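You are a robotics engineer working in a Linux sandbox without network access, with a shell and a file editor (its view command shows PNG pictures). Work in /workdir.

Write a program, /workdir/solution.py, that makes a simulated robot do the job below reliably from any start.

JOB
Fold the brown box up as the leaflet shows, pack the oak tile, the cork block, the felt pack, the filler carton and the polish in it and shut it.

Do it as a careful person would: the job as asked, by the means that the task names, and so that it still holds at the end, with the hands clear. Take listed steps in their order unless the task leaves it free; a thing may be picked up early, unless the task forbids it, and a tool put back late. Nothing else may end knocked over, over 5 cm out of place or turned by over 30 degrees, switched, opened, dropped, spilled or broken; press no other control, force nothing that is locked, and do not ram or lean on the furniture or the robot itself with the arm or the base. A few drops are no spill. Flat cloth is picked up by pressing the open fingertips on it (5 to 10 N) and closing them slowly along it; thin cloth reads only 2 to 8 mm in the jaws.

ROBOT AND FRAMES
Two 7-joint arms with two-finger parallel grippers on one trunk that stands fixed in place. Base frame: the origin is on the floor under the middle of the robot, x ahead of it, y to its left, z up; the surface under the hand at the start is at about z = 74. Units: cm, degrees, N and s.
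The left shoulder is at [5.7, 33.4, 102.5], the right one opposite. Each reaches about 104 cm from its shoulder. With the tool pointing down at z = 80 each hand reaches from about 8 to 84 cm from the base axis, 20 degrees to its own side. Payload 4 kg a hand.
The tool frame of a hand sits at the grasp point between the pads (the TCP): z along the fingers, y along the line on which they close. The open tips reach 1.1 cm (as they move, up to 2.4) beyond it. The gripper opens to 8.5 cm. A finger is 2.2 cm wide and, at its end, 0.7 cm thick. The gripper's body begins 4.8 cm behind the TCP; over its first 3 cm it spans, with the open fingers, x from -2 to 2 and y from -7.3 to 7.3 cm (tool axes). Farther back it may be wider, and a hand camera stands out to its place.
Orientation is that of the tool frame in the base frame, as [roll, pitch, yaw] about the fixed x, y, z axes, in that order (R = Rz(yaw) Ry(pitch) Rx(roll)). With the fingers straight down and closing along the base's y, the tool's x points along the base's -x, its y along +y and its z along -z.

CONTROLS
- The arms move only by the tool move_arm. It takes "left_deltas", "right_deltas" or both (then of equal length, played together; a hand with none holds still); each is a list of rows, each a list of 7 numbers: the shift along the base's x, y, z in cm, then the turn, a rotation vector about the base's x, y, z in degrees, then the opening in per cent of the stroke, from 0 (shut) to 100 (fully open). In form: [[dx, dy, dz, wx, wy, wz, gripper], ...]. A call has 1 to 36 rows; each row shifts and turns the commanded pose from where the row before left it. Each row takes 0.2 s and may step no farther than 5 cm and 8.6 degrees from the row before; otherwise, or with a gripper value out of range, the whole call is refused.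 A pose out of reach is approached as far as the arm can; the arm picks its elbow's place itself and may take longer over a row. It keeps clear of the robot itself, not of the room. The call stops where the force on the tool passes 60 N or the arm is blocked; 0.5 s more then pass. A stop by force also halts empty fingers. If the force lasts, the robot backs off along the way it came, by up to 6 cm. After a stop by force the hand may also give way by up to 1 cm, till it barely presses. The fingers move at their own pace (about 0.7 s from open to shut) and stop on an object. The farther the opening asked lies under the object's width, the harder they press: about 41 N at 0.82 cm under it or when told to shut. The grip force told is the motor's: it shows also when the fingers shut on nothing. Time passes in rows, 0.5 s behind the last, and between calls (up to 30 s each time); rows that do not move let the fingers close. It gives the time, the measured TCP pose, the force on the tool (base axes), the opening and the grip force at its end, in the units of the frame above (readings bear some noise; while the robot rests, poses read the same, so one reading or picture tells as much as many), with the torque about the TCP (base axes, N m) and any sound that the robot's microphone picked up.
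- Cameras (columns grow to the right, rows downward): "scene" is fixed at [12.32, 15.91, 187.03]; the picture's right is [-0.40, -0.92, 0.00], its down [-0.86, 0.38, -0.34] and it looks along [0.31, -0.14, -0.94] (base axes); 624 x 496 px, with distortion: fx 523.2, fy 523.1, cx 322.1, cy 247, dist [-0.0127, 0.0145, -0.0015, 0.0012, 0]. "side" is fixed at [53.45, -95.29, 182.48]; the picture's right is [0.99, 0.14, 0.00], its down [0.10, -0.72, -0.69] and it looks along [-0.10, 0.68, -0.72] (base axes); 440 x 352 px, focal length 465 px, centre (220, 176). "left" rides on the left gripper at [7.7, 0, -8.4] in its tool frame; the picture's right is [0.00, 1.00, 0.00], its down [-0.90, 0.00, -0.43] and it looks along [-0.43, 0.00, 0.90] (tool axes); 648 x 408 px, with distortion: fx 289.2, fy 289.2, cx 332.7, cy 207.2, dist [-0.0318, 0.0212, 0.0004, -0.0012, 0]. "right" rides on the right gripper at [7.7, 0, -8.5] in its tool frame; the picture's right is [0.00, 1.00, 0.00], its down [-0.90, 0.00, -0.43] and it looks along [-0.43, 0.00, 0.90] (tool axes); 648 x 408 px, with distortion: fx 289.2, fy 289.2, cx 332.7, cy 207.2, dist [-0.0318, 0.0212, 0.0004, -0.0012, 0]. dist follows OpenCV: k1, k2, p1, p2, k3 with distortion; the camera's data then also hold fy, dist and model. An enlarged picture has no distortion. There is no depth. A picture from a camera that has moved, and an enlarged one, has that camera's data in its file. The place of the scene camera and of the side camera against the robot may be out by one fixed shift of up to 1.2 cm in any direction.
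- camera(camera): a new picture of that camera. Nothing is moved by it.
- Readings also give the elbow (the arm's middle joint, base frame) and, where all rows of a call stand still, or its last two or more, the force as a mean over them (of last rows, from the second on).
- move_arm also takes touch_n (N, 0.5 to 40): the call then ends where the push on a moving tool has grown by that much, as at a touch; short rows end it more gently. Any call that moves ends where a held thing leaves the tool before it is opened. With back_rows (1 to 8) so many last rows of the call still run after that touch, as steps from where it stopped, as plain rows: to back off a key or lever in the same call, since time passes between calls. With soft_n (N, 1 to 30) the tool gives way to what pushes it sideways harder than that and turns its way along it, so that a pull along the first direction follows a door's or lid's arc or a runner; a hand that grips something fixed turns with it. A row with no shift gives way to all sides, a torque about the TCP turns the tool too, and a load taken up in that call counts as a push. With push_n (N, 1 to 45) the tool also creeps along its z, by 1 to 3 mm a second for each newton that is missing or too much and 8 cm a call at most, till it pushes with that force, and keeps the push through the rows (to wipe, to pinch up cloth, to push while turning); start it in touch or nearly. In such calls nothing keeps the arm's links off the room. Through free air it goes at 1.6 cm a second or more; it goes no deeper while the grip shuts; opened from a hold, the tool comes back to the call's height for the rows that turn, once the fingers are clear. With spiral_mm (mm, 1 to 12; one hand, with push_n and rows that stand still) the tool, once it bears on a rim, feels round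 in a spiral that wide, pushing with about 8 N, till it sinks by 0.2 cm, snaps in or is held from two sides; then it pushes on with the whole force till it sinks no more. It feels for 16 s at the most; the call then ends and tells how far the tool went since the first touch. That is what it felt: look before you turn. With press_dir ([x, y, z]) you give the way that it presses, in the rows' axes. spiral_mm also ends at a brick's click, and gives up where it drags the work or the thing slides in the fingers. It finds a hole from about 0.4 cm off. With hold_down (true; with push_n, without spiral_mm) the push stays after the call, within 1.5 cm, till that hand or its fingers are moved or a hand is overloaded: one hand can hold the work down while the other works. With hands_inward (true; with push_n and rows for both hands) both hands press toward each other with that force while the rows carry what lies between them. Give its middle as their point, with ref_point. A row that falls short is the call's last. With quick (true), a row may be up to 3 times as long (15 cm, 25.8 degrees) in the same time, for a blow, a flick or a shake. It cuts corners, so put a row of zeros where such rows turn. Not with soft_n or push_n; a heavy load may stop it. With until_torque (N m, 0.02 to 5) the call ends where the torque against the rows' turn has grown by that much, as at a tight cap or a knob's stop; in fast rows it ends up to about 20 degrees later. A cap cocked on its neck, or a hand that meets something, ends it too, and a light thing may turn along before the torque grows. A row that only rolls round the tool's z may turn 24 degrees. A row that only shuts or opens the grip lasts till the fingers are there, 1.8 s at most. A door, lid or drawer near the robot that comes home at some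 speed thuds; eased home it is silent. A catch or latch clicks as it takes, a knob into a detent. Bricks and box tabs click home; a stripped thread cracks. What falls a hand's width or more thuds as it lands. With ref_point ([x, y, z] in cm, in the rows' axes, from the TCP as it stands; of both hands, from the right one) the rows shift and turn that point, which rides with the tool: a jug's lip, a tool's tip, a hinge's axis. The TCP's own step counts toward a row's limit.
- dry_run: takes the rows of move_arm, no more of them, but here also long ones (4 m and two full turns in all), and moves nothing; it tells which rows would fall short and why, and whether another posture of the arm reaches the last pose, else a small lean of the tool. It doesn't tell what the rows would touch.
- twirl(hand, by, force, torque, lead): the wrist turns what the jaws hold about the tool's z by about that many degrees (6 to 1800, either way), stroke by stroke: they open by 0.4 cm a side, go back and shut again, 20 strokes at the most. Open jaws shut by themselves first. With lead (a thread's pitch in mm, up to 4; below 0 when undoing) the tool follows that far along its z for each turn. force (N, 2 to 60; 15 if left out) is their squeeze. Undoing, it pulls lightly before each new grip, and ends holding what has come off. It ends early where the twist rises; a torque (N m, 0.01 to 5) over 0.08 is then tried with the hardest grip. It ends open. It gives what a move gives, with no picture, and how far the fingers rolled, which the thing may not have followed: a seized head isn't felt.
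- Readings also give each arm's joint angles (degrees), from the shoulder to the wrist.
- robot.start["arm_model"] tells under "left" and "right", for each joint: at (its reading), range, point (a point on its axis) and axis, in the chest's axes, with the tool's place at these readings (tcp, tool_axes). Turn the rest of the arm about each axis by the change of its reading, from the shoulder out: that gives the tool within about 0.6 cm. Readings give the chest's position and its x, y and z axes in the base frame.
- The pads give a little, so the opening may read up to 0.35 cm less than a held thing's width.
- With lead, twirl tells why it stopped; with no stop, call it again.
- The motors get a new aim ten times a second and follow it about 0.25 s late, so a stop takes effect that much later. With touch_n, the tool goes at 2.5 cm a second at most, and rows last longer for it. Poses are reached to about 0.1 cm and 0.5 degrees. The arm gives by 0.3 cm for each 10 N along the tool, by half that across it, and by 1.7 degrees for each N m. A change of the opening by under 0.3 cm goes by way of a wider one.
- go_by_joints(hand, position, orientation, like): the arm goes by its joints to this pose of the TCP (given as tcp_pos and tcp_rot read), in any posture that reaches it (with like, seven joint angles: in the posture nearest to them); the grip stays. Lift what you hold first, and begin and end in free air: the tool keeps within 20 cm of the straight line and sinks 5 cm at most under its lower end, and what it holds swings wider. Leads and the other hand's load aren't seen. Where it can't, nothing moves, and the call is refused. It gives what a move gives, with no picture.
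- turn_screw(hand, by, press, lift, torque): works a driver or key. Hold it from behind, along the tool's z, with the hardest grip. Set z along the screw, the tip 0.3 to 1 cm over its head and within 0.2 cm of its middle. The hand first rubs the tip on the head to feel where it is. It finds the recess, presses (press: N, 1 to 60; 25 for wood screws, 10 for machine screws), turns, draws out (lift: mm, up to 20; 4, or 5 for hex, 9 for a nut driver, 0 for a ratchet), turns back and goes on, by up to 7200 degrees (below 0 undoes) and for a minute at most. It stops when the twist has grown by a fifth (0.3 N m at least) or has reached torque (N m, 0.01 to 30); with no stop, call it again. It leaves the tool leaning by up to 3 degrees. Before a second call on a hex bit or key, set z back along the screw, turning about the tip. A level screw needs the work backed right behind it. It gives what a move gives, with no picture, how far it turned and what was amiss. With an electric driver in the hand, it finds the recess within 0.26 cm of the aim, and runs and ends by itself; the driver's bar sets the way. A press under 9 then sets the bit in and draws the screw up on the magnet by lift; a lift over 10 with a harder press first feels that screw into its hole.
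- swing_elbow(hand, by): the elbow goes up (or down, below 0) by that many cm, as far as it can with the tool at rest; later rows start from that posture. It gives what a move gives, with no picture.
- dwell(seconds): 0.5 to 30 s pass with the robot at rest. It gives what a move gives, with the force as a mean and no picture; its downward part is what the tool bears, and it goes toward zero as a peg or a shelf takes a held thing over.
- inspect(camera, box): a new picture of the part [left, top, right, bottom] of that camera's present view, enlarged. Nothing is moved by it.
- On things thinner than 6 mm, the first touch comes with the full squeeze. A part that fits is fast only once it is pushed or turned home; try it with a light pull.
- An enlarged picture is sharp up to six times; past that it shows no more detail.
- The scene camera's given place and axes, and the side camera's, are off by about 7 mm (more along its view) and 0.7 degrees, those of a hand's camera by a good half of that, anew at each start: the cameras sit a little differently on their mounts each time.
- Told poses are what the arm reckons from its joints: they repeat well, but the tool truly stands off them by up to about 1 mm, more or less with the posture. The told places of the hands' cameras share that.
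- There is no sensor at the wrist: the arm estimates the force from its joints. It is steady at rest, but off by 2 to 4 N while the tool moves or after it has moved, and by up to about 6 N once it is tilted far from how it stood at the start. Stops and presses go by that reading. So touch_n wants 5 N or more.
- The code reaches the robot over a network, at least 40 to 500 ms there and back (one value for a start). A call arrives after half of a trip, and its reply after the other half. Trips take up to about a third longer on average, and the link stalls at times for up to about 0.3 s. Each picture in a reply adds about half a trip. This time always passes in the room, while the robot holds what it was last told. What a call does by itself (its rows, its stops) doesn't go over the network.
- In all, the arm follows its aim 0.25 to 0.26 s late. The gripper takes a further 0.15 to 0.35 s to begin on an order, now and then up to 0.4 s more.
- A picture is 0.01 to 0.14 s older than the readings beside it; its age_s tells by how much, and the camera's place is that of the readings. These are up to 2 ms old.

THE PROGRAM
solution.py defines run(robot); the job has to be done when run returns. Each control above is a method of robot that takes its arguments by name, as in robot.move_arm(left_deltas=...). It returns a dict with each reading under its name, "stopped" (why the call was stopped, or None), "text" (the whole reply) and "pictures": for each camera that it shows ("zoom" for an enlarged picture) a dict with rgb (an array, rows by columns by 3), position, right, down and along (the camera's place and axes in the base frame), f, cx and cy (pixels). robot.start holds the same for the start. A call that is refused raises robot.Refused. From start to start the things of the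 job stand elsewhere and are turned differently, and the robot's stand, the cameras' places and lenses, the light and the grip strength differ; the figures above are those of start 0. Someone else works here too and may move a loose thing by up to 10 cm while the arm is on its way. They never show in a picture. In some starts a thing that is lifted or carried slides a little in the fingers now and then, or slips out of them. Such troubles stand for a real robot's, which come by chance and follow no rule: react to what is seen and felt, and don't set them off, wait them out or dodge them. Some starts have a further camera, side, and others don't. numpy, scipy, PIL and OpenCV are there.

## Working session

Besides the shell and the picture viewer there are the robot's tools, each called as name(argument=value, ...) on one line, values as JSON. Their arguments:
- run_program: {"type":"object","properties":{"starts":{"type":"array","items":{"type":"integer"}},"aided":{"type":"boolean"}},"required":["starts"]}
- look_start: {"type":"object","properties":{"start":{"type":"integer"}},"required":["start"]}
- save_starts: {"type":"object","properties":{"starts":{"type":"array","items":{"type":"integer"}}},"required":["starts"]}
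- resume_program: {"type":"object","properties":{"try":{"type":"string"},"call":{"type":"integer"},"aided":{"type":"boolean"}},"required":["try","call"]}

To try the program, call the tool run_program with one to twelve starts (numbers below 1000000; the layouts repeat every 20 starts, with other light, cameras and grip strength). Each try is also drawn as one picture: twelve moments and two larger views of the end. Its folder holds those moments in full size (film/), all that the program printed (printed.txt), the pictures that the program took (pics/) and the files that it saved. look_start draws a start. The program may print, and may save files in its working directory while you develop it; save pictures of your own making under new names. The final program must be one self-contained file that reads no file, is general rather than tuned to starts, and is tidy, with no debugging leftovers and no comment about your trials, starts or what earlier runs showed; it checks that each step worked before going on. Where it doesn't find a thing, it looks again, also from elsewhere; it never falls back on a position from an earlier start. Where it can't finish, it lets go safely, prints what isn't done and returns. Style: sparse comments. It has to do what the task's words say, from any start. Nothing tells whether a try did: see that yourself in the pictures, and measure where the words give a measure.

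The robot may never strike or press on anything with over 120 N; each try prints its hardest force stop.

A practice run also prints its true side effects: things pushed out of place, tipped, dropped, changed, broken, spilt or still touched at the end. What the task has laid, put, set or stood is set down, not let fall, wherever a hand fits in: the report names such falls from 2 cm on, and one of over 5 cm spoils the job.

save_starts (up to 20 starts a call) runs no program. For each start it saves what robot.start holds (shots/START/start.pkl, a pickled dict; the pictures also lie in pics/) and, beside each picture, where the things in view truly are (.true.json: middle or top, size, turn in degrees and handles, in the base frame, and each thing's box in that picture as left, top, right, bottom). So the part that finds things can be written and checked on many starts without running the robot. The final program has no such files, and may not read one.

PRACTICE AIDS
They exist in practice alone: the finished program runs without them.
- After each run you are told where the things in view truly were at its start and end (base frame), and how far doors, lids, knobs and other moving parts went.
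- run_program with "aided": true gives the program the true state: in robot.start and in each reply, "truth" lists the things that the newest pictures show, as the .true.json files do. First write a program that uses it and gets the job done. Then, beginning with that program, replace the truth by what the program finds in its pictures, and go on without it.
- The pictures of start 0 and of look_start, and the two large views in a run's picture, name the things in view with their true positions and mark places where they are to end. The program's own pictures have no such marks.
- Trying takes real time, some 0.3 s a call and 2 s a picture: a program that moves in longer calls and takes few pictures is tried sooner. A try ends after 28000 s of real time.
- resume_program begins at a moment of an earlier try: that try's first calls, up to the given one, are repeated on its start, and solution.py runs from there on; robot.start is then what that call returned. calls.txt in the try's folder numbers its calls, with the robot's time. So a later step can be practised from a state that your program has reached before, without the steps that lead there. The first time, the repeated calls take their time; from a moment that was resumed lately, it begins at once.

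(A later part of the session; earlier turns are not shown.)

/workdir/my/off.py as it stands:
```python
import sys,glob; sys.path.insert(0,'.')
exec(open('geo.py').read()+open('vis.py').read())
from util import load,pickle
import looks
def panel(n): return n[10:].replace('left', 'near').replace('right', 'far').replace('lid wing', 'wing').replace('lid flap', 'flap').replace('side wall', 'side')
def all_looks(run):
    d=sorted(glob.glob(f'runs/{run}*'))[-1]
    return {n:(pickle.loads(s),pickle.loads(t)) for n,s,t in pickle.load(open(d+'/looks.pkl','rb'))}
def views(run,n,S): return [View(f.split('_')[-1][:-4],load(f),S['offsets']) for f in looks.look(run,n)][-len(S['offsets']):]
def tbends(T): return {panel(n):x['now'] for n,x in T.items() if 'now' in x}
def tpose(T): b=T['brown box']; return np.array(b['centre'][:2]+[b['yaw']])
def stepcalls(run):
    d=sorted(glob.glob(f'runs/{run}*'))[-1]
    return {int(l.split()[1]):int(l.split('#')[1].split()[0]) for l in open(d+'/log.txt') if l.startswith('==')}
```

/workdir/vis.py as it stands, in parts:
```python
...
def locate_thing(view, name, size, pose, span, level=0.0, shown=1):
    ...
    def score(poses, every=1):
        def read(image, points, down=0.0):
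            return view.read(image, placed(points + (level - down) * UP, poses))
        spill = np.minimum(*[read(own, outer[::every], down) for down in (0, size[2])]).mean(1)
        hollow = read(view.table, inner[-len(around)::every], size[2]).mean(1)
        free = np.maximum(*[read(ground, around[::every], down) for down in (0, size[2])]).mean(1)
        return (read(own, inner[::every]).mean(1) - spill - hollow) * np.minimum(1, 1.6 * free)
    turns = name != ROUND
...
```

run_program(starts=[40,41,42,43,44,45,46,47,54,52])

```text
start 40: the program ran to its end; ended at 1085 s after 460 calls; force stops 0; side effects: none; picture: runs/053_start40/film.png
truly, at the start (base frame, cm): brown box middle [49.1, 3.0, 74.1], turned -19.0 degrees; oak tile middle [72.7, 48.7, 74.9], turned 90.0 degrees; brown box inside top [49.2, 3.2, 74.3], turned -19.0 degrees; cork block middle [42.5, 42.2, 74.9], turned 64.0 degrees; felt pack middle [41.7, -38.6, 74.9], turned -134.0 degrees; filler carton middle [40.6, -24.7, 74.8], turned -48.0 degrees; polish middle [30.2, -24.5, 74.9], turned 159.0 degrees; brown box back wall middle [53.4, 15.4, 74.1], turned to -0.0 degrees (shut 90.0, open 0.0); brown box left back ear middle [41.4, 19.4, 74.1], turned to 0.0 degrees (shut 90.0, open 0.0); brown box lid middle [57.4, 27.4, 74.1], turned to 0.0 degrees (shut 90.0, open 0.0); brown box left lid wing middle [46.5, 31.4, 74.1], turned to 0.0 degrees (shut 90.0, open 0.0); brown box right back ear middle [65.3, 11.3, 74.1], turned to 0.0 degrees (shut 90.0, open 0.0); brown box right lid wing middle [68.6, 23.9, 74.1], turned to 0.0 degrees (shut 90.0, open 0.0); brown box left side middle [37.2, 7.1, 74.1], turned to 0.0 degrees (shut 90.0, open 0.0); brown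 box lid flap middle [61.4, 38.9, 74.1], turned to 0.0 degrees (shut 90.0, open 0.0); brown box right side middle [61.1, -1.1, 74.1], turned to 0.0 degrees (shut 90.0, open 0.0)
truly, at the end (base frame, cm): brown box middle [48.3, 2.8, 74.1], turned -19.0 degrees; oak tile middle [45.5, 8.2, 75.2], turned -110.0 degrees; brown box inside top [48.4, 3.0, 74.3], turned -19.0 degrees; cork block middle [47.1, -0.6, 75.2], turned -110.0 degrees; felt pack middle [41.7, -38.6, 74.9], turned -134.0 degrees; filler carton middle [40.6, -24.7, 74.8], turned -48.0 degrees; polish middle [30.2, -24.5, 74.9], turned 159.0 degrees; brown box left side middle [38.7, 6.1, 76.6], turned to 90.5 degrees (shut 90.0, open 0.0); brown box left back ear middle [44.7, 14.8, 76.6], turned to 93.7 degrees (shut 90.0, open 0.0); brown box back wall middle [52.5, 14.9, 75.4], turned to 31.0 degrees (shut 90.0, open 0.0); brown box left lid wing middle [46.9, 27.7, 83.5], turned to 93.5 degrees (shut 90.0, open 0.0); brown box wall top middle [44.9, -7.0, 79.0], turned to 94.6 degrees (shut 90.0, open 0.0); brown box inner wall middle [45.0, -6.6, 76.6], turned to 84.5 degrees (shut 90.0, open 0.0); brown box front wall middle [44.8, -7.3, 76.6], turned to 89.5 degrees (shut 90.0, open 0.0); brown box right back ear middle [58.6, 10.0, 76.6], turned to 92.6 degrees (shut 90.0, open 0.0); brown box lid middle [56.1, 25.2, 81.7], turned to -1.6 degrees (shut 90.0, open 0.0)
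truly, parts that move: brown box back wall turns from 90 (shut) to 0 (open) degrees: -0 at the start, -0.2 to 90.6 on the way, 31 at the end; brown box left back ear turns from 90 (shut) to 0 (open) degrees: 0 at the start, -72.6 to 164.7 on the way, 93.7 at the end; brown box lid turns from 90 (shut) to 0 (open) degrees: 0 at the start, -1.6 to 4.2 on the way, -1.6 at the end; brown box left lid wing turns from 90 (shut) to 0 (open) degrees: 0 at the start, 0 to 157.8 on the way, 93.5 at the end; brown box right back ear turns from 90 (shut) to 0 (open) degrees: 0 at the start, -76 to 162.4 on the way, 92.6 at the end; brown box right lid wing turns from 90 (shut) to 0 (open) degrees: 0 at the start, 0 to 158 on the way, 93.6 at the end; brown box left side turns from 90 (shut) to 0 (open) degrees: 0 at the start, 0 to 159 on the way, 90.5 at the end; brown box lid flap turns from 90 (shut) to 0 (open) degrees: 0 at the start, 0 to 105.5 on the way, 34.7 at the end
Could not pack the felt pack: it is no longer there
Could not pack the felt pack: it is no longer there
Could not pack the felt pack: it is no longer there
Could not pack the felt pack: it is no longer there
Could not pack the felt pack: it is no longer there
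Not done: pack the felt pack, pack the filler carton, pack the polish, check the packing, shut the lid

start 41: the program ran to its end; ended at 870 s after 410 calls; force stops 0; side effects: none; picture: runs/053_start41/film.png
truly, at the start (base frame, cm): brown box middle [55.3, -22.0, 74.1], turned -7.0 degrees; oak tile middle [73.5, 34.9, 74.9], turned 96.0 degrees; brown box inside top [55.4, -21.8, 74.3], turned -7.0 degrees; cork block middle [58.6, 29.9, 74.9], turned -173.0 degrees; felt pack middle [56.9, -53.2, 74.9], turned -126.0 degrees; filler carton middle [65.6, -56.8, 74.8], turned 85.0 degrees; polish middle [44.9, -49.2, 74.9], turned -78.0 degrees; brown box left lid wing middle [46.8, 5.3, 74.1], turned to 0.0 degrees (shut 90.0, open 0.0); brown box inner wall middle [53.1, -40.5, 74.1], turned to 0.0 degrees (shut 90.0, open 0.0); brown box left back ear middle [44.4, -7.5, 74.1], turned to 0.0 degrees (shut 90.0, open 0.0); brown box left front ear middle [41.3, -33.7, 74.1], turned to -0.0 degrees (shut 90.0, open 0.0); brown box wall top middle [53.5, -37.8, 74.1], turned to 0.0 degrees (shut 90.0, open 0.0); brown box front wall middle [53.8, -35.0, 74.1], turned to -0.0 degrees (shut 90.0, open 0.0); brown box lid middle [58.4, 3.6, 74.1], turned to 0.0 degrees (shut 90.0, open 0.0); brown box back wall middle [56.9, -8.9, 74.1], turned to -0.0 degrees (shut 90.0, open 0.0); brown box left side middle [42.8, -20.5, 74.1], turned to 0.0 degrees (shut 90.0, open 0.0)
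truly, at the end (base frame, cm): brown box middle [54.8, -21.9, 74.1], turned -7.0 degrees; oak tile middle [51.2, -17.3, 75.2], turned -97.0 degrees; brown box inside top [54.8, -21.7, 74.3], turned -7.0 degrees; cork block middle [54.2, -25.3, 75.2], turned 82.0 degrees; felt pack middle [56.9, -53.2, 74.9], turned -126.0 degrees; filler carton middle [65.6, -56.8, 74.8], turned 85.0 degrees; polish middle [43.6, -57.3, 74.9], turned -74.0 degrees; brown box lid flap middle [59.1, 11.4, 88.3], turned to 34.2 degrees (shut 90.0, open 0.0); brown box wall top middle [53.4, -32.1, 79.0], turned to 94.0 degrees (shut 90.0, open 0.0); brown box front wall middle [53.4, -32.5, 76.6], turned to 89.4 degrees (shut 90.0, open 0.0); brown box inner wall middle [53.5, -31.7, 76.6], turned to 85.1 degrees (shut 90.0, open 0.0); brown box lid middle [57.8, 1.7, 81.6], turned to -1.6 degrees (shut 90.0, open 0.0); brown box right lid wing middle [67.2, -0.2, 83.5], turned to 94.2 degrees (shut 90.0, open 0.0); brown box right side middle [64.8, -23.2, 76.6], turned to 90.2 degrees (shut 90.0, open 0.0); brown box left lid wing middle [48.2, 2.3, 83.5], turned to 91.8 degrees (shut 90.0, open 0.0); brown box left side middle [44.7, -20.6, 76.6], turned to 90.4 degrees (shut 90.0, open 0.0)
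truly, parts that move: brown box left lid wing turns from 90 (shut) to 0 (open) degrees: 0 at the start, 0 to 155.3 on the way, 91.8 at the end; brown box inner wall turns from 90 (shut) to 0 (open) degrees: 0 at the start, -1 to 108.9 on the way, 85.1 at the end; brown box left back ear turns from 90 (shut) to 0 (open) degrees: 0 at the start, -73.1 to 164.1 on the way, 92.9 at the end; brown box left front ear turns from 90 (shut) to 0 (open) degrees: -0 at the start, -73.1 to 165.7 on the way, 89.6 at the end; brown box wall top turns from 90 (shut) to 0 (open) degrees: 0 at the start, 0 to 97.8 on the way, 94 at the end; brown box front wall turns from 90 (shut) to 0 (open) degrees: -0 at the start, -0 to 90.8 on the way, 89.4 at the end; brown box lid turns from 90 (shut) to 0 (open) degrees: 0 at the start, -1.6 to 0.2 on the way, -1.6 at the end; brown box back wall turns from 90 (shut) to 0 (open) degrees: -0 at the start, -0.2 to 90.6 on the way, 30.7 at the end
Could not pack the felt pack: it is not to be seen
Could not pack the felt pack: it is no longer there
Could not pack the felt pack: it is no longer there
Could not pack the felt pack: it is no longer there
Could not pack the felt pack: it is no longer there
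Not done: pack the felt pack, pack the filler carton, pack the polish, check the packing, shut the lid

start 42: the program ran to its end; ended at 855 s after 477 calls; force stops 0; side effects: none; picture: runs/053_start42/film.png
truly, at the start (base frame, cm): brown box middle [47.2, -24.2, 74.1], turned -13.0 degrees; oak tile middle [43.1, 25.7, 74.9], turned 97.0 degrees; brown box inside top [47.2, -24.0, 74.3], turned -13.0 degrees; cork block middle [51.6, 34.6, 74.9], turned -77.0 degrees; felt pack middle [44.3, -56.7, 74.9], turned -112.0 degrees; filler carton middle [55.6, -54.3, 74.8], turned -169.0 degrees; polish middle [31.0, -56.1, 74.9], turned 108.0 degrees; brown box left back ear middle [37.8, -8.6, 74.1], turned to 0.0 degrees (shut 90.0, open 0.0); brown box left lid wing middle [41.6, 3.8, 74.1], turned to 0.0 degrees (shut 90.0, open 0.0); brown box back wall middle [50.1, -11.4, 74.1], turned to -0.0 degrees (shut 90.0, open 0.0); brown box lid middle [52.9, 0.9, 74.1], turned to 0.0 degrees (shut 90.0, open 0.0); brown box left side middle [34.9, -21.3, 74.1], turned to 0.0 degrees (shut 90.0, open 0.0); brown box inner wall middle [43.0, -42.3, 74.1], turned to 0.0 degrees (shut 90.0, open 0.0); brown box wall top middle [43.6, -39.7, 74.1], turned to 0.0 degrees (shut 90.0, open 0.0); brown box lid flap middle [55.6, 12.8, 74.1], turned to 0.0 degrees (shut 90.0, open 0.0); brown box front wall middle [44.2, -37.0, 74.1], turned to -0.0 degrees (shut 90.0, open 0.0)
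truly, at the end (base frame, cm): brown box middle [46.6, -24.5, 74.1], turned -14.0 degrees; oak tile middle [44.3, -19.8, 75.2], turned 76.0 degrees; brown box inside top [46.6, -24.4, 74.3], turned -14.0 degrees; cork block middle [45.8, -27.8, 75.2], turned -104.0 degrees; felt pack middle [44.3, -56.7, 74.9], turned -112.0 degrees; filler carton middle [55.6, -54.3, 74.8], turned -169.0 degrees; polish middle [31.0, -56.1, 74.9], turned 108.0 degrees; brown box left lid wing middle [42.7, 0.2, 83.4], turned to 93.6 degrees (shut 90.0, open 0.0); brown box lid flap middle [54.4, 8.1, 88.3], turned to 34.1 degrees (shut 90.0, open 0.0); brown box lid middle [52.1, -1.4, 81.6], turned to -1.6 degrees (shut 90.0, open 0.0); brown box wall top middle [44.1, -34.6, 79.0], turned to 92.5 degrees (shut 90.0, open 0.0); brown box front wall middle [44.1, -34.9, 76.6], turned to 89.4 degrees (shut 90.0, open 0.0); brown box left back ear middle [41.8, -12.9, 76.6], turned to 93.3 degrees (shut 90.0, open 0.0); brown box inner wall middle [44.2, -34.2, 76.6], turned to 86.6 degrees (shut 90.0, open 0.0); brown box right lid wing middle [61.3, -4.3, 83.4], turned to 93.5 degrees (shut 90.0, open 0.0); brown box back wall middle [49.6, -12.1, 75.4], turned to 30.6 degrees (shut 90.0, open 0.0)
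truly, parts that move: brown box left back ear turns from 90 (shut) to 0 (open) degrees: 0 at the start, -74.5 to 164.8 on the way, 93.3 at the end; brown box left lid wing turns from 90 (shut) to 0 (open) degrees: 0 at the start, 0 to 158.1 on the way, 93.6 at the end; brown box back wall turns from 90 (shut) to 0 (open) degrees: -0 at the start, -0.2 to 90.6 on the way, 30.6 at the end; brown box lid turns from 90 (shut) to 0 (open) degrees: 0 at the start, -1.6 to 0.2 on the way, -1.6 at the end; brown box left side turns from 90 (shut) to 0 (open) degrees: 0 at the start, 0 to 159.6 on the way, 90.1 at the end; brown box inner wall turns from 90 (shut) to 0 (open) degrees: 0 at the start, -0.8 to 109.2 on the way, 86.6 at the end; brown box wall top turns from 90 (shut) to 0 (open) degrees: 0 at the start, 0 to 98 on the way, 92.5 at the end; brown box lid flap turns from 90 (shut) to 0 (open) degrees: 0 at the start, 0 to 102.7 on the way, 34.1 at the end
Could not pack the felt pack: it is no longer there
Could not pack the felt pack: things keep moving
Could not pack the felt pack: it is no longer there
Could not pack the felt pack: it is no longer there
Could not pack the felt pack: things keep moving
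Not done: pack the felt pack, pack the filler carton, pack the polish, check the packing, shut the lid

start 43: the program ran to its end; ended at 882 s after 437 calls; force stops 0; side effects: none; picture: runs/053_start43/film.png
truly, at the start (base frame, cm): brown box middle [47.6, -5.7, 74.1], turned -17.0 degrees; oak tile middle [75.3, 39.3, 74.9], turned 30.0 degrees; brown box inside top [47.7, -5.6, 74.3], turned -17.0 degrees; cork block middle [42.1, 40.5, 74.9], turned 159.0 degrees; felt pack middle [36.0, -44.4, 74.9], turned 15.0 degrees; filler carton middle [54.7, -41.6, 74.8], turned -138.0 degrees; polish middle [34.1, -32.1, 74.9], turned -92.0 degrees; brown box back wall middle [51.6, 6.8, 74.1], turned to -0.0 degrees (shut 90.0, open 0.0); brown box lid middle [55.3, 18.8, 74.1], turned to 0.0 degrees (shut 90.0, open 0.0); brown box right front ear middle [55.7, -22.2, 74.1], turned to -0.0 degrees (shut 90.0, open 0.0); brown box right back ear middle [63.6, 3.0, 74.1], turned to 0.0 degrees (shut 90.0, open 0.0); brown box left back ear middle [39.5, 10.5, 74.1], turned to 0.0 degrees (shut 90.0, open 0.0); brown box right lid wing middle [66.5, 15.6, 74.1], turned to 0.0 degrees (shut 90.0, open 0.0); brown box inner wall middle [42.0, -23.5, 74.1], turned to 0.0 degrees (shut 90.0, open 0.0); brown box left lid wing middle [44.3, 22.6, 74.1], turned to 0.0 degrees (shut 90.0, open 0.0); brown box wall top middle [42.9, -20.9, 74.1], turned to 0.0 degrees (shut 90.0, open 0.0)
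truly, at the end (base frame, cm): brown box middle [47.4, -6.0, 74.1], turned -17.0 degrees; oak tile middle [44.4, -0.8, 75.2], turned 73.0 degrees; brown box inside top [47.4, -5.9, 74.3], turned -17.0 degrees; cork block middle [46.5, -9.3, 75.2], turned -107.0 degrees; felt pack middle [36.0, -44.4, 74.9], turned 15.0 degrees; filler carton middle [54.7, -41.6, 74.8], turned -138.0 degrees; polish middle [34.1, -32.1, 74.9], turned -92.0 degrees; brown box lid flap middle [57.2, 26.0, 88.3], turned to 34.8 degrees (shut 90.0, open 0.0); brown box left lid wing middle [45.0, 18.9, 83.4], turned to 92.9 degrees (shut 90.0, open 0.0); brown box lid middle [54.3, 16.7, 81.6], turned to -1.6 degrees (shut 90.0, open 0.0); brown box wall top middle [44.3, -15.9, 79.0], turned to 92.8 degrees (shut 90.0, open 0.0); brown box front wall middle [44.2, -16.2, 76.6], turned to 89.4 degrees (shut 90.0, open 0.0); brown box right lid wing middle [63.3, 13.3, 83.4], turned to 93.4 degrees (shut 90.0, open 0.0); brown box inner wall middle [44.5, -15.6, 76.6], turned to 86.4 degrees (shut 90.0, open 0.0); brown box left back ear middle [43.3, 5.9, 76.6], turned to 92.8 degrees (shut 90.0, open 0.0); brown box back wall middle [51.1, 6.2, 75.4], turned to 30.6 degrees (shut 90.0, open 0.0)
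truly, parts that move: brown box back wall turns from 90 (shut) to 0 (open) degrees: -0 at the start, -0.2 to 90.6 on the way, 30.6 at the end; brown box lid turns from 90 (shut) to 0 (open) degrees: 0 at the start, -1.6 to 14 on the way, -1.6 at the end; brown box right front ear turns from 90 (shut) to 0 (open) degrees: -0 at the start, -76.9 to 164.4 on the way, 89.6 at the end; brown box right back ear turns from 90 (shut) to 0 (open) degrees: 0 at the start, -76.9 to 162.9 on the way, 92 at the end; brown box left back ear turns from 90 (shut) to 0 (open) degrees: 0 at the start, -75.8 to 164.2 on the way, 92.8 at the end; brown box right lid wing turns from 90 (shut) to 0 (open) degrees: 0 at the start, 0 to 158.3 on the way, 93.4 at the end; brown box inner wall turns from 90 (shut) to 0 (open) degrees: 0 at the start, -1.3 to 108.7 on the way, 86.4 at the end; brown box left lid wing turns from 90 (shut) to 0 (open) degrees: 0 at the start, 0 to 157.4 on the way, 92.9 at the end
Could not pack the felt pack: it is not to be seen
Could not pack the felt pack: it is not to be seen
Could not pack the felt pack: it is not to be seen
Could not pack the felt pack: it is not to be seen
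Could not pack the felt pack: it is not to be seen
Not done: pack the felt pack, pack the filler carton, pack the polish, check the packing, shut the lid

start 44: the program ran to its end; ended at 926 s after 429 calls; force stops 0; side effects: none; picture: runs/053_start44/film.png
truly, at the start (base frame, cm): brown box middle [55.8, -6.0, 74.1], turned -26.0 degrees; oak tile middle [43.6, 18.3, 74.9], turned 84.0 degrees; brown box inside top [55.9, -5.9, 74.3], turned -26.0 degrees; cork block middle [53.4, 37.4, 74.9], turned 115.0 degrees; felt pack middle [45.6, -49.2, 74.9], turned -32.0 degrees; filler carton middle [54.7, -48.2, 74.8], turned -94.0 degrees; polish middle [43.9, -38.6, 74.9], turned 126.0 degrees; brown box left back ear middle [50.2, 11.2, 74.1], turned to 0.0 degrees (shut 90.0, open 0.0); brown box back wall middle [61.6, 5.8, 74.1], turned to -0.0 degrees (shut 90.0, open 0.0); brown box left lid wing middle [56.8, 22.5, 74.1], turned to 0.0 degrees (shut 90.0, open 0.0); brown box left side middle [44.5, -0.5, 74.1], turned to 0.0 degrees (shut 90.0, open 0.0); brown box lid middle [67.1, 17.1, 74.1], turned to 0.0 degrees (shut 90.0, open 0.0); brown box right front ear middle [61.3, -23.5, 74.1], turned to -0.0 degrees (shut 90.0, open 0.0); brown box inner wall middle [47.6, -22.8, 74.1], turned to 0.0 degrees (shut 90.0, open 0.0); brown box right back ear middle [72.9, 0.2, 74.1], turned to 0.0 degrees (shut 90.0, open 0.0); brown box wall top middle [48.8, -20.3, 74.1], turned to 0.0 degrees (shut 90.0, open 0.0)
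truly, at the end (base frame, cm): brown box middle [55.3, -6.1, 74.1], turned -26.0 degrees; oak tile middle [53.0, -0.5, 75.2], turned -116.0 degrees; brown box inside top [55.4, -6.0, 74.3], turned -26.0 degrees; cork block middle [53.8, -9.3, 75.2], turned -116.0 degrees; felt pack middle [45.6, -49.2, 74.9], turned -32.0 degrees; filler carton middle [54.7, -48.2, 74.8], turned -94.0 degrees; polish middle [43.9, -38.6, 74.9], turned 126.0 degrees; brown box lid flap middle [69.8, 24.1, 88.3], turned to 35.3 degrees (shut 90.0, open 0.0); brown box lid middle [65.5, 15.3, 81.6], turned to -1.6 degrees (shut 90.0, open 0.0); brown box left lid wing middle [56.6, 18.9, 83.4], turned to 91.0 degrees (shut 90.0, open 0.0); brown box right lid wing middle [74.0, 10.6, 83.4], turned to 92.2 degrees (shut 90.0, open 0.0); brown box wall top middle [50.8, -15.5, 79.0], turned to 94.3 degrees (shut 90.0, open 0.0); brown box front wall middle [50.7, -15.8, 76.6], turned to 89.5 degrees (shut 90.0, open 0.0); brown box inner wall middle [51.0, -15.1, 76.6], turned to 84.9 degrees (shut 90.0, open 0.0); brown box back wall middle [60.8, 5.4, 75.4], turned to 30.6 degrees (shut 90.0, open 0.0); brown box right side middle [64.4, -10.5, 76.6], turned to 90.2 degrees (shut 90.0, open 0.0)
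truly, parts that move: brown box left back ear turns from 90 (shut) to 0 (open) degrees: 0 at the start, -74.2 to 163.7 on the way, 92.5 at the end; brown box back wall turns from 90 (shut) to 0 (open) degrees: -0 at the start, -0.2 to 90.6 on the way, 30.6 at the end; brown box left lid wing turns from 90 (shut) to 0 (open) degrees: 0 at the start, 0 to 154.1 on the way, 91 at the end; brown box left side turns from 90 (shut) to 0 (open) degrees: 0 at the start, 0 to 159.5 on the way, 90.5 at the end; brown box lid turns from 90 (shut) to 0 (open) degrees: 0 at the start, -1.6 to 0.2 on the way, -1.6 at the end; brown box right front ear turns from 90 (shut) to 0 (open) degrees: -0 at the start, -77.4 to 162.1 on the way, 89.6 at the end; brown box inner wall turns from 90 (shut) to 0 (open) degrees: 0 at the start, -0.6 to 105.2 on the way, 84.9 at the end; brown box right back ear turns from 90 (shut) to 0 (open) degrees: 0 at the start, -77.4 to 157.3 on the way, 89.1 at the end
Could not pack the felt pack: it is not to be seen
Could not pack the felt pack: it is not to be seen
Could not pack the felt pack: it is not to be seen
Could not pack the felt pack: it is not to be seen
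Could not pack the felt pack: it is not to be seen
Not done: pack the felt pack, pack the filler carton, pack the polish, check the packing, shut the lid

start 45: the program ran to its end; ended at 1000 s after 461 calls; force stops 0; side effects: none; picture: runs/053_start45/film.png
truly, at the start (base frame, cm): brown box middle [40.1, -16.7, 74.1], turned -19.0 degrees; oak tile middle [71.5, 20.8, 74.9], turned 163.0 degrees; brown box inside top [40.2, -16.6, 74.3], turned -19.0 degrees; cork block middle [42.8, 38.4, 74.9], turned 48.0 degrees; felt pack middle [43.6, -49.9, 74.9], turned 147.0 degrees; filler carton middle [53.1, -53.1, 74.8], turned 173.0 degrees; polish middle [27.5, -43.5, 74.9], turned -50.0 degrees; brown box left back ear middle [32.4, -0.3, 74.1], turned to 0.0 degrees (shut 90.0, open 0.0); brown box back wall middle [44.4, -4.3, 74.1], turned to -0.0 degrees (shut 90.0, open 0.0); brown box left lid wing middle [37.5, 11.7, 74.1], turned to 0.0 degrees (shut 90.0, open 0.0); brown box lid middle [48.4, 7.6, 74.1], turned to 0.0 degrees (shut 90.0, open 0.0); brown box left side middle [28.2, -12.7, 74.1], turned to 0.0 degrees (shut 90.0, open 0.0); brown box right front ear middle [47.8, -33.3, 74.1], turned to -0.0 degrees (shut 90.0, open 0.0); brown box right back ear middle [56.3, -8.4, 74.1], turned to 0.0 degrees (shut 90.0, open 0.0); brown box right lid wing middle [59.5, 4.2, 74.1], turned to 0.0 degrees (shut 90.0, open 0.0); brown box lid flap middle [52.3, 19.1, 74.1], turned to 0.0 degrees (shut 90.0, open 0.0)
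truly, at the end (base frame, cm): brown box middle [39.5, -16.7, 74.1], turned -19.0 degrees; oak tile middle [36.8, -11.3, 75.2], turned 71.0 degrees; brown box inside top [39.6, -16.5, 74.3], turned -19.0 degrees; cork block middle [38.3, -19.9, 75.2], turned -109.0 degrees; felt pack middle [43.6, -49.9, 74.9], turned 147.0 degrees; filler carton middle [53.1, -53.1, 74.8], turned 173.0 degrees; polish middle [27.5, -43.5, 74.9], turned -50.0 degrees; brown box lid flap middle [50.6, 15.0, 88.3], turned to 33.1 degrees (shut 90.0, open 0.0); brown box right lid wing middle [56.2, 2.0, 83.4], turned to 93.8 degrees (shut 90.0, open 0.0); brown box lid middle [47.4, 5.7, 81.6], turned to -1.6 degrees (shut 90.0, open 0.0); brown box wall top middle [36.1, -26.5, 79.0], turned to 92.9 degrees (shut 90.0, open 0.0); brown box left lid wing middle [38.1, 8.3, 83.4], turned to 93.0 degrees (shut 90.0, open 0.0); brown box front wall middle [36.0, -26.8, 76.6], turned to 89.4 degrees (shut 90.0, open 0.0); brown box inner wall middle [36.2, -26.1, 76.6], turned to 86.3 degrees (shut 90.0, open 0.0); brown box right side middle [49.1, -20.0, 76.6], turned to 90.4 degrees (shut 90.0, open 0.0); brown box back wall middle [43.7, -4.6, 75.4], turned to 30.6 degrees (shut 90.0, open 0.0)
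truly, parts that move: brown box left back ear turns from 90 (shut) to 0 (open) degrees: 0 at the start, -75.3 to 164.7 on the way, 93.3 at the end; brown box back wall turns from 90 (shut) to 0 (open) degrees: -0 at the start, -0.2 to 90.6 on the way, 30.6 at the end; brown box left lid wing turns from 90 (shut) to 0 (open) degrees: 0 at the start, 0 to 157.2 on the way, 93 at the end; brown box lid turns from 90 (shut) to 0 (open) degrees: 0 at the start, -1.6 to 0.2 on the way, -1.6 at the end; brown box left side turns from 90 (shut) to 0 (open) degrees: 0 at the start, 0 to 159.9 on the way, 90.4 at the end; brown box right front ear turns from 90 (shut) to 0 (open) degrees: -0 at the start, -76 to 164.7 on the way, 89.6 at the end; brown box right back ear turns from 90 (shut) to 0 (open) degrees: 0 at the start, -76 to 161.1 on the way, 91.4 at the end; brown box right lid wing turns from 90 (shut) to 0 (open) degrees: 0 at the start, 0 to 158.6 on the way, 93.8 at the end
Could not raise the front wall: the front wall is bent by only 0 degrees
Could not pack the felt pack: it is not to be seen
Could not pack the felt pack: it is not to be seen
Could not pack the felt pack: it is not to be seen
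Could not pack the felt pack: it is not to be seen
Could not pack the felt pack: it is not to be seen
Not done: pack the felt pack, pack the filler carton, pack the polish, check the packing, shut the lid

start 46: the program ran to its end; ended at 835 s after 416 calls; force stops 0; side effects: none; picture: runs/053_start46/film.png
truly, at the start (base frame, cm): brown box middle [56.0, 3.6, 74.1], turned -7.0 degrees; oak tile middle [70.5, 50.8, 74.9], turned 162.0 degrees; brown box inside top [56.0, 3.8, 74.3], turned -7.0 degrees; cork block middle [50.4, 53.1, 74.9], turned 1.0 degrees; felt pack middle [41.2, -23.9, 74.9], turned -175.0 degrees; filler carton middle [61.7, -33.3, 74.8], turned -79.0 degrees; polish middle [43.1, -35.5, 74.9], turned -130.0 degrees; brown box left lid wing middle [47.8, 31.0, 74.1], turned to 0.0 degrees (shut 90.0, open 0.0); brown box inner wall middle [53.7, -14.9, 74.1], turned to 0.0 degrees (shut 90.0, open 0.0); brown box left back ear middle [45.2, 18.2, 74.1], turned to 0.0 degrees (shut 90.0, open 0.0); brown box wall top middle [54.0, -12.1, 74.1], turned to 0.0 degrees (shut 90.0, open 0.0); brown box lid middle [59.3, 29.2, 74.1], turned to 0.0 degrees (shut 90.0, open 0.0); brown box front wall middle [54.4, -9.4, 74.1], turned to -0.0 degrees (shut 90.0, open 0.0); brown box back wall middle [57.7, 16.7, 74.1], turned to -0.0 degrees (shut 90.0, open 0.0); brown box left front ear middle [41.8, -7.9, 74.1], turned to -0.0 degrees (shut 90.0, open 0.0); brown box lid flap middle [60.8, 41.2, 74.1], turned to 0.0 degrees (shut 90.0, open 0.0)
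truly, at the end (base frame, cm): brown box middle [55.7, 3.0, 74.1], turned -8.0 degrees; oak tile middle [52.1, 7.7, 75.2], turned -98.0 degrees; brown box inside top [55.7, 3.2, 74.3], turned -8.0 degrees; cork block middle [55.1, -0.6, 75.2], turned 82.0 degrees; felt pack middle [41.2, -23.9, 74.9], turned -175.0 degrees; filler carton middle [61.7, -33.3, 74.8], turned -79.0 degrees; polish middle [43.1, -35.5, 74.9], turned -130.0 degrees; brown box left lid wing middle [49.4, 28.0, 82.4], turned to 90.8 degrees (shut 90.0, open 0.0); brown box wall top middle [54.3, -7.2, 79.0], turned to 90.9 degrees (shut 90.0, open 0.0); brown box lid middle [59.0, 27.1, 80.5], turned to -2.2 degrees (shut 90.0, open 0.0); brown box lid flap middle [60.5, 37.3, 86.4], turned to 33.8 degrees (shut 90.0, open 0.0); brown box inner wall middle [54.4, -6.8, 76.6], turned to 88.2 degrees (shut 90.0, open 0.0); brown box front wall middle [54.3, -7.6, 76.6], turned to 89.4 degrees (shut 90.0, open 0.0); brown box left back ear middle [49.8, 14.2, 76.6], turned to 92.3 degrees (shut 90.0, open 0.0); brown box right side middle [65.8, 1.6, 76.6], turned to 90.4 degrees (shut 90.0, open 0.0); brown box left side middle [45.7, 4.4, 76.6], turned to 90.4 degrees (shut 90.0, open 0.0)
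truly, parts that move: brown box left lid wing turns from 90 (shut) to 0 (open) degrees: 0 at the start, 0 to 154.2 on the way, 90.8 at the end; brown box inner wall turns from 90 (shut) to 0 (open) degrees: 0 at the start, -1.5 to 110.1 on the way, 88.2 at the end; brown box left back ear turns from 90 (shut) to 0 (open) degrees: 0 at the start, -75.6 to 163.1 on the way, 92.3 at the end; brown box wall top turns from 90 (shut) to 0 (open) degrees: 0 at the start, 0 to 98.2 on the way, 90.9 at the end; brown box lid turns from 90 (shut) to 0 (open) degrees: 0 at the start, -2.2 to 0.2 on the way, -2.2 at the end; brown box front wall turns from 90 (shut) to 0 (open) degrees: -0 at the start, -0.1 to 90.7 on the way, 89.4 at the end; brown box back wall turns from 90 (shut) to 0 (open) degrees: -0 at the start, -0.2 to 90.6 on the way, 26.5 at the end; brown box left front ear turns from 90 (shut) to 0 (open) degrees: -0 at the start, -75.6 to 164.3 on the way, 89.6 at the end
Could not raise the front wall: the front wall is bent by only 0 degrees
Could not pack the felt pack: it is no longer there
Could not pack the felt pack: it is no longer there
Could not pack the felt pack: it is not squarely and alone between the fingers
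Could not pack the felt pack: it is no longer there
Could not pack the felt pack: there is no room for the hand
Not done: pack the felt pack, pack the filler carton, pack the polish, check the packing, shut the lid

start 47: the program ran to its end; ended at 946 s after 391 calls; force stops 0; side effects: none; picture: runs/053_start47/film.png
truly, at the start (base frame, cm): brown box middle [42.2, 1.1, 74.1], turned 11.0 degrees; oak tile middle [40.7, 58.7, 74.9], turned -40.0 degrees; brown box inside top [42.1, 1.3, 74.3], turned 11.0 degrees; cork block middle [36.5, 48.5, 74.9], turned -25.0 degrees; felt pack middle [36.1, -34.7, 74.9], turned 145.0 degrees; filler carton middle [50.4, -32.4, 74.8], turned 16.0 degrees; polish middle [26.5, -22.9, 74.9], turned 68.0 degrees; brown box right lid wing middle [48.4, 28.9, 74.1], turned to 0.0 degrees (shut 90.0, open 0.0); brown box right back ear middle [51.9, 16.4, 74.1], turned to 0.0 degrees (shut 90.0, open 0.0); brown box lid middle [37.1, 26.3, 74.1], turned to 0.0 degrees (shut 90.0, open 0.0); brown box back wall middle [39.6, 14.0, 74.1], turned to -0.0 degrees (shut 90.0, open 0.0); brown box inner wall middle [45.8, -17.2, 74.1], turned to 0.0 degrees (shut 90.0, open 0.0); brown box wall top middle [45.3, -14.5, 74.1], turned to -0.0 degrees (shut 90.0, open 0.0); brown box front wall middle [44.7, -11.8, 74.1], turned to -0.0 degrees (shut 90.0, open 0.0); brown box lid flap middle [34.7, 38.2, 74.1], turned to 0.0 degrees (shut 90.0, open 0.0); brown box right front ear middle [57.1, -9.4, 74.1], turned to -0.0 degrees (shut 90.0, open 0.0)
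truly, at the end (base frame, cm): brown box middle [41.8, 0.5, 74.1], turned 11.0 degrees; oak tile middle [36.8, 3.8, 75.2], turned 101.0 degrees; brown box inside top [41.7, 0.7, 74.3], turned 11.0 degrees; cork block middle [42.2, -2.8, 75.2], turned -79.0 degrees; felt pack middle [36.1, -34.7, 74.9], turned 145.0 degrees; filler carton middle [50.4, -32.4, 74.8], turned 16.0 degrees; polish middle [26.5, -22.9, 74.9], turned 68.0 degrees; brown box lid flap middle [35.3, 33.4, 88.4], turned to 33.2 degrees (shut 90.0, open 0.0); brown box right lid wing middle [46.7, 25.0, 83.5], turned to 94.0 degrees (shut 90.0, open 0.0); green t-shirt middle [23.0, -77.6, 76.4], its own corners (two of the hem, then the upper outer ends) [[16.1, -77.9, 74.1], [18.7, -77.9, 74.2], [25.8, -82.5, 74.1], [16.7, -66.0, 74.1]], the middle of its top edge [28.1, -73.1, 74.2], 21% lying open; brown box lid middle [37.2, 23.8, 81.7], turned to -1.6 degrees (shut 90.0, open 0.0); brown box left lid wing middle [27.9, 21.3, 83.5], turned to 92.0 degrees (shut 90.0, open 0.0); brown box back wall middle [39.3, 13.1, 75.4], turned to 31.0 degrees (shut 90.0, open 0.0); brown box right back ear middle [47.0, 12.0, 76.6], turned to 92.7 degrees (shut 90.0, open 0.0); brown box left back ear middle [32.6, 9.1, 76.6], turned to 93.6 degrees (shut 90.0, open 0.0); brown box right side middle [51.7, 2.5, 76.6], turned to 90.4 degrees (shut 90.0, open 0.0)
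truly, parts that move: brown box right lid wing turns from 90 (shut) to 0 (open) degrees: 0 at the start, 0 to 158.5 on the way, 94 at the end; brown box right back ear turns from 90 (shut) to 0 (open) degrees: 0 at the start, -75.7 to 162.7 on the way, 92.7 at the end; brown box lid turns from 90 (shut) to 0 (open) degrees: 0 at the start, -1.6 to 4.8 on the way, -1.6 at the end; brown box back wall turns from 90 (shut) to 0 (open) degrees: -0 at the start, -0.2 to 90.6 on the way, 31 at the end; brown box inner wall turns from 90 (shut) to 0 (open) degrees: 0 at the start, -0.8 to 109.7 on the way, 84.5 at the end; brown box wall top turns from 90 (shut) to 0 (open) degrees: -0 at the start, -0 to 98.4 on the way, 94.6 at the end; brown box front wall turns from 90 (shut) to 0 (open) degrees: -0 at the start, -0 to 90.8 on the way, 89.5 at the end; brown box lid flap turns from 90 (shut) to 0 (open) degrees: 0 at the start, 0 to 100.8 on the way, 33.2 at the end
Could not pack the felt pack: it is no longer there
Could not pack the felt pack: it is no longer there
Could not pack the felt pack: it is no longer there
Could not pack the felt pack: it is no longer there
Could not pack the felt pack: it is no longer there
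Not done: pack the felt pack, pack the filler carton, pack the polish, check the packing, shut the lid

start 54: the program ran to its end; ended at 750 s after 400 calls; force stops 0; side effects: none; picture: runs/053_start54/film.png
truly, at the start (base frame, cm): brown box middle [48.5, -9.9, 74.1], turned 16.0 degrees; oak tile middle [58.6, 31.9, 74.9], turned -96.0 degrees; brown box inside top [48.5, -9.7, 74.3], turned 16.0 degrees; cork block middle [68.1, 46.8, 74.9], turned -129.0 degrees; felt pack middle [37.5, -38.5, 74.9], turned 123.0 degrees; filler carton middle [51.2, -45.3, 74.8], turned 49.0 degrees; polish middle [31.9, -28.2, 74.9], turned -105.0 degrees; brown box right back ear middle [56.9, 6.2, 74.1], turned to 0.0 degrees (shut 90.0, open 0.0); brown box right lid wing middle [52.4, 18.4, 74.1], turned to 0.0 degrees (shut 90.0, open 0.0); brown box wall top middle [53.0, -25.1, 74.1], turned to -0.0 degrees (shut 90.0, open 0.0); brown box left front ear middle [40.2, -26.1, 74.1], turned to -0.0 degrees (shut 90.0, open 0.0); brown box inner wall middle [53.8, -27.8, 74.1], turned to 0.0 degrees (shut 90.0, open 0.0); brown box back wall middle [44.8, 2.7, 74.1], turned to -0.0 degrees (shut 90.0, open 0.0); brown box front wall middle [52.2, -22.5, 74.1], turned to -0.0 degrees (shut 90.0, open 0.0); brown box lid middle [41.3, 14.8, 74.1], turned to 0.0 degrees (shut 90.0, open 0.0); brown box right side middle [60.6, -6.3, 74.1], turned to 0.0 degrees (shut 90.0, open 0.0)
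truly, at the end (base frame, cm): brown box middle [48.4, -10.1, 74.1], turned 16.0 degrees; oak tile middle [43.3, -7.3, 75.2], turned 106.0 degrees; brown box inside top [48.4, -9.9, 74.3], turned 16.0 degrees; cork block middle [49.3, -13.3, 75.2], turned -74.0 degrees; felt pack middle [37.5, -38.5, 74.9], turned 123.0 degrees; filler carton middle [51.2, -45.3, 74.8], turned 49.0 degrees; polish middle [31.9, -28.2, 74.9], turned -105.0 degrees; brown box lid flap middle [39.0, 22.2, 88.2], turned to 33.4 degrees (shut 90.0, open 0.0); brown box right lid wing middle [51.1, 14.8, 83.4], turned to 96.0 degrees (shut 90.0, open 0.0); green t-shirt middle [28.0, -87.6, 76.4], its own corners (two of the hem, then the upper outer ends) [[21.1, -87.9, 74.1], [23.7, -87.9, 74.2], [30.8, -92.5, 74.1], [21.7, -76.0, 74.1]], the middle of its top edge [33.1, -83.1, 74.2], 21% lying open; brown box lid middle [41.8, 12.7, 81.5], turned to -1.6 degrees (shut 90.0, open 0.0); brown box left lid wing middle [32.7, 9.4, 83.4], turned to 93.0 degrees (shut 90.0, open 0.0); brown box back wall middle [44.9, 2.2, 75.4], turned to 30.4 degrees (shut 90.0, open 0.0); brown box right back ear middle [52.7, 1.8, 76.6], turned to 91.6 degrees (shut 90.0, open 0.0); brown box left back ear middle [38.5, -2.4, 76.6], turned to 93.7 degrees (shut 90.0, open 0.0); brown box right side middle [58.2, -7.2, 76.6], turned to 90.2 degrees (shut 90.0, open 0.0)
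truly, parts that move: brown box right back ear turns from 90 (shut) to 0 (open) degrees: 0 at the start, -76.9 to 161.9 on the way, 91.6 at the end; brown box right lid wing turns from 90 (shut) to 0 (open) degrees: 0 at the start, 0 to 162.4 on the way, 96 at the end; brown box wall top turns from 90 (shut) to 0 (open) degrees: -0 at the start, -0 to 98.3 on the way, 94.1 at the end; brown box left front ear turns from 90 (shut) to 0 (open) degrees: -0 at the start, -74.9 to 164.7 on the way, 89.6 at the end; brown box inner wall turns from 90 (shut) to 0 (open) degrees: 0 at the start, -0.8 to 109.5 on the way, 85.1 at the end; brown box back wall turns from 90 (shut) to 0 (open) degrees: -0 at the start, -0.2 to 90.6 on the way, 30.4 at the end; brown box front wall turns from 90 (shut) to 0 (open) degrees: -0 at the start, -0 to 90.8 on the way, 89.4 at the end; brown box lid turns from 90 (shut) to 0 (open) degrees: 0 at the start, -1.6 to 4.1 on the way, -1.6 at the end
Could not pack the cork block: it has slipped from the fingers
Could not pack the felt pack: it is no longer there
Could not pack the felt pack: it is no longer there
Could not pack the felt pack: it is no longer there
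Could not pack the felt pack: it is no longer there
Could not pack the felt pack: it is no longer there
Not done: pack the felt pack, pack the filler carton, pack the polish, check the packing, shut the lid

start 52: the program ran to its end; ended at 749 s after 425 calls; force stops 0; side effects: none; picture: runs/053_start52/film.png
truly, at the start (base frame, cm): brown box middle [58.3, -2.6, 74.1], turned 11.0 degrees; oak tile middle [51.6, 47.2, 74.9], turned -148.0 degrees; brown box inside top [58.2, -2.4, 74.3], turned 11.0 degrees; cork block middle [73.5, 51.8, 74.9], turned -67.0 degrees; felt pack middle [65.2, -31.8, 74.9], turned 161.0 degrees; filler carton middle [54.5, -37.1, 74.8], turned -63.0 degrees; polish middle [44.8, -31.0, 74.9], turned -5.0 degrees; brown box left front ear middle [48.3, -17.9, 74.1], turned to -0.0 degrees (shut 90.0, open 0.0); brown box wall top middle [61.2, -18.2, 74.1], turned to -0.0 degrees (shut 90.0, open 0.0); brown box front wall middle [60.7, -15.5, 74.1], turned to -0.0 degrees (shut 90.0, open 0.0); brown box inner wall middle [61.7, -20.9, 74.1], turned to 0.0 degrees (shut 90.0, open 0.0); brown box left side middle [45.9, -4.9, 74.1], turned to 0.0 degrees (shut 90.0, open 0.0); brown box left lid wing middle [42.0, 20.9, 74.1], turned to 0.0 degrees (shut 90.0, open 0.0); brown box left back ear middle [43.5, 8.0, 74.1], turned to 0.0 degrees (shut 90.0, open 0.0); brown box right front ear middle [73.1, -13.3, 74.1], turned to -0.0 degrees (shut 90.0, open 0.0); brown box lid middle [53.5, 22.7, 74.1], turned to 0.0 degrees (shut 90.0, open 0.0)
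truly, at the end (base frame, cm): brown box middle [58.3, -2.7, 74.1], turned 11.0 degrees; oak tile middle [53.5, 0.4, 75.2], turned -79.0 degrees; brown box inside top [58.3, -2.6, 74.3], turned 11.0 degrees; cork block middle [59.1, -6.0, 75.2], turned -79.0 degrees; felt pack middle [65.2, -31.8, 74.9], turned 161.0 degrees; filler carton middle [54.5, -37.1, 74.8], turned -63.0 degrees; polish middle [44.8, -31.0, 74.9], turned -5.0 degrees; brown box lid flap middle [51.8, 30.2, 88.2], turned to 33.3 degrees (shut 90.0, open 0.0); brown box right lid wing middle [63.2, 21.8, 83.4], turned to 93.8 degrees (shut 90.0, open 0.0); brown box lid middle [53.7, 20.6, 81.5], turned to -1.6 degrees (shut 90.0, open 0.0); brown box left lid wing middle [44.4, 18.1, 83.4], turned to 93.0 degrees (shut 90.0, open 0.0); brown box back wall middle [55.9, 9.8, 75.4], turned to 30.5 degrees (shut 90.0, open 0.0); brown box right back ear middle [63.6, 8.7, 76.6], turned to 91.8 degrees (shut 90.0, open 0.0); green t-shirt middle [38.0, -77.6, 76.4], its own corners (two of the hem, then the upper outer ends) [[31.1, -78.0, 74.1], [33.7, -77.9, 74.2], [40.8, -82.5, 74.1], [31.7, -66.0, 74.1]], the middle of its top edge [43.1, -73.1, 74.2], 21% lying open; brown box left back ear middle [49.1, 5.9, 76.6], turned to 91.7 degrees (shut 90.0, open 0.0); brown box right side middle [68.3, -0.8, 76.6], turned to 90.0 degrees (shut 90.0, open 0.0)
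truly, parts that move: brown box left front ear turns from 90 (shut) to 0 (open) degrees: -0 at the start, -72.5 to 164.6 on the way, 89.6 at the end; brown box wall top turns from 90 (shut) to 0 (open) degrees: -0 at the start, -0 to 98.3 on the way, 93.8 at the end; brown box front wall turns from 90 (shut) to 0 (open) degrees: -0 at the start, -0 to 90.8 on the way, 89.4 at the end; brown box inner wall turns from 90 (shut) to 0 (open) degrees: 0 at the start, -0.9 to 109.3 on the way, 85.4 at the end; brown box left side turns from 90 (shut) to 0 (open) degrees: 0 at the start, 0 to 159 on the way, 90.3 at the end; brown box left lid wing turns from 90 (shut) to 0 (open) degrees: 0 at the start, 0 to 157.5 on the way, 93 at the end; brown box left back ear turns from 90 (shut) to 0 (open) degrees: 0 at the start, -72.4 to 162.4 on the way, 91.7 at the end; brown box right front ear turns from 90 (shut) to 0 (open) degrees: -0 at the start, -72.8 to 160.7 on the way, 89.6 at the end
Could not fold the near wing up: the near wing is bent by only 0 degrees
Could not pack the felt pack: things keep moving
Could not pack the felt pack: things keep moving
Could not pack the felt pack: it is not squarely and alone between the fingers
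Could not pack the felt pack: it is not squarely and alone between the fingers
Could not pack the felt pack: it is not squarely and alone between the fingers
Not done: pack the felt pack, pack the filler carton, pack the polish, check the packing, shut the lid
```

```bash
cd /workdir && cat my/t17.py && ls runs/053_start40 | head; ls runs/053_start40/pics | head -5
```

```text
# t17.py srcdir glob every: regression of find_thing on saved looks
exec(open('my/off.py').read()); src=sys.argv[1]
exec(''.join(open(f'{src}/{f}.py').read() for f in('geo','vis','rig','plan')))
res={}; bad=[]
for d in sorted(glob.glob(sys.argv[2])):
    run=d[5:]; L=all_looks(run); ns=sorted(L); k13=stepcalls(run).get(13,1e9)
    for i in range(1,len(ns)-1):
        n=ns[i]
        if i%(int(sys.argv[3]) if n>k13 else 9): continue
        S,T=L[n]; S2=L[ns[i+1]][0]; g=Bench.__new__(Bench); g.__dict__.update(S); g.pose,g.bends=S2['pose'],S2['bends']; g.astray=set(); g.views=views(run,n,S); g.things={k:Thing(*t) for k,t in g.things.items()}
        for name in list(g.things):
            g.find_thing(name); t=T[name]; inside=np.abs(g.to_box(t['centre'])[:2]).max()<10
            e=np.linalg.norm(g.things[name].pose[:2]-t['centre'][:2]) if name in g.in_sight else np.nan
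            res.setdefault((name,bool(inside)),[]).append(e)
            if e>1.2: bad.append(f'{run[9:]}#{n}{name[:3]}{"I"*int(inside)}{e:.1f}')
for k,e in sorted(res.items()):
    e=np.array(e); print(k,len(e),'unseen',np.isnan(e).sum(),'med',np.nanmedian(e).round(2),'p95',np.nanpercentile(e,95).round(2))
print(*bad)
calls.txt
film
film.png
pics
printed.txt
solution.py
000_left.json
000_left.png
000_right.json
000_right.png
000_scene.json
```

```bash
cd /workdir && mkdir -p my/va my/vb && for d in va vb; do cp geo.py vis.py rig.py plan.py job.py my/$d/; done && sed -i 's/ - spill - hollow)/ - spill)/' my/va/vis.py && sed -i "s/hollow = read(view.table, /hollow = read(view.likeness['table'], /" my/vb/vis.py && cat my/e59.py; (for d in . my/va; do (python3 my/t17.py $d 'runs/046_start1[1-4]' 2 > my/o_$(basename $d | tr . x).txt) & done; wait); python3 my/t17.py my/vb 'runs/046_start1[1-4]' 2 > my/o_vb.txt; for f in x va vb; do echo == $f; cut -c1-300 my/o_$f.txt; done
```

```text
from rep import rep
rep('vis.py',"    around, ends = top_rim(name, size, 1.2), grid([-0.6, 0.6], [0], [1]) * size\n","    around = top_rim(name, size, 1.2)\n",
" + 0.5 * read(own, ends).min(1)\n","\n        hollow = read(view.table, inner[-len(around)::every], size[2]).mean(1)\n",".mean(1) - spill) *",".mean(1) - spill - hollow) *")
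== x
('cork block', False) 17 unseen 4 med 0.19 p95 0.77
('cork block', True) 21 unseen 0 med 0.25 p95 0.51
('felt pack', False) 22 unseen 22 med nan p95 nan
('felt pack', True) 14 unseen 14 med nan p95 nan
('filler carton', False) 30 unseen 1 med 0.21 p95 0.5
('filler carton', True) 8 unseen 0 med 0.07 p95 0.39
('oak tile', False) 10 unseen 1 med 0.35 p95 0.56
('oak tile', True) 26 unseen 0 med 0.13 p95 0.24
('polish', False) 35 unseen 0 med 0.16 p95 0.26
('polish', True) 1 unseen 0 med 0.12 p95 0.12
11#165cor1.3
== va
('cork block', False) 17 unseen 4 med 0.19 p95 0.77
('cork block', True) 21 unseen 0 med 0.25 p95 0.51
('felt pack', False) 22 unseen 2 med 0.14 p95 0.28
('felt pack', True) 14 unseen 0 med 0.1 p95 0.19
('filler carton', False) 30 unseen 1 med 0.21 p95 0.5
('filler carton', True) 8 unseen 0 med 0.07 p95 0.39
('oak tile', False) 10 unseen 1 med 0.35 p95 0.56
('oak tile', True) 26 unseen 0 med 0.13 p95 0.24
('polish', False) 35 unseen 0 med 0.16 p95 0.26
('polish', True) 1 unseen 0 med 0.12 p95 0.12
11#165cor1.3
== vb
('cork block', False) 17 unseen 4 med 0.19 p95 0.76
('cork block', True) 21 unseen 0 med 0.25 p95 0.51
('felt pack', False) 22 unseen 2 med 0.14 p95 0.33
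('felt pack', True) 14 unseen 0 med 0.1 p95 0.24
('filler carton', False) 30 unseen 1 med 0.21 p95 0.5
('filler carton', True) 8 unseen 0 med 0.07 p95 0.39
('oak tile', False) 10 unseen 1 med 0.35 p95 0.56
('oak tile', True) 26 unseen 0 med 0.13 p95 0.24
('polish', False) 35 unseen 0 med 0.18 p95 0.26
('polish', True) 1 unseen 0 med 0.12 p95 0.12
11#165cor1.3/workdir/my/t17.py:17: RuntimeWarning: All-NaN slice encountered
  e=np.array(e); print(k,len(e),'unseen',np.isnan(e).sum(),'med',np.nanmedian(e).round(2),'p95',np.nanpercentile(e,95).round(2))
numpy/lib/_nanfunctions_impl.py:1406: RuntimeWarning: All-NaN slice encountered
  return _nanquantile_unchecked(
```

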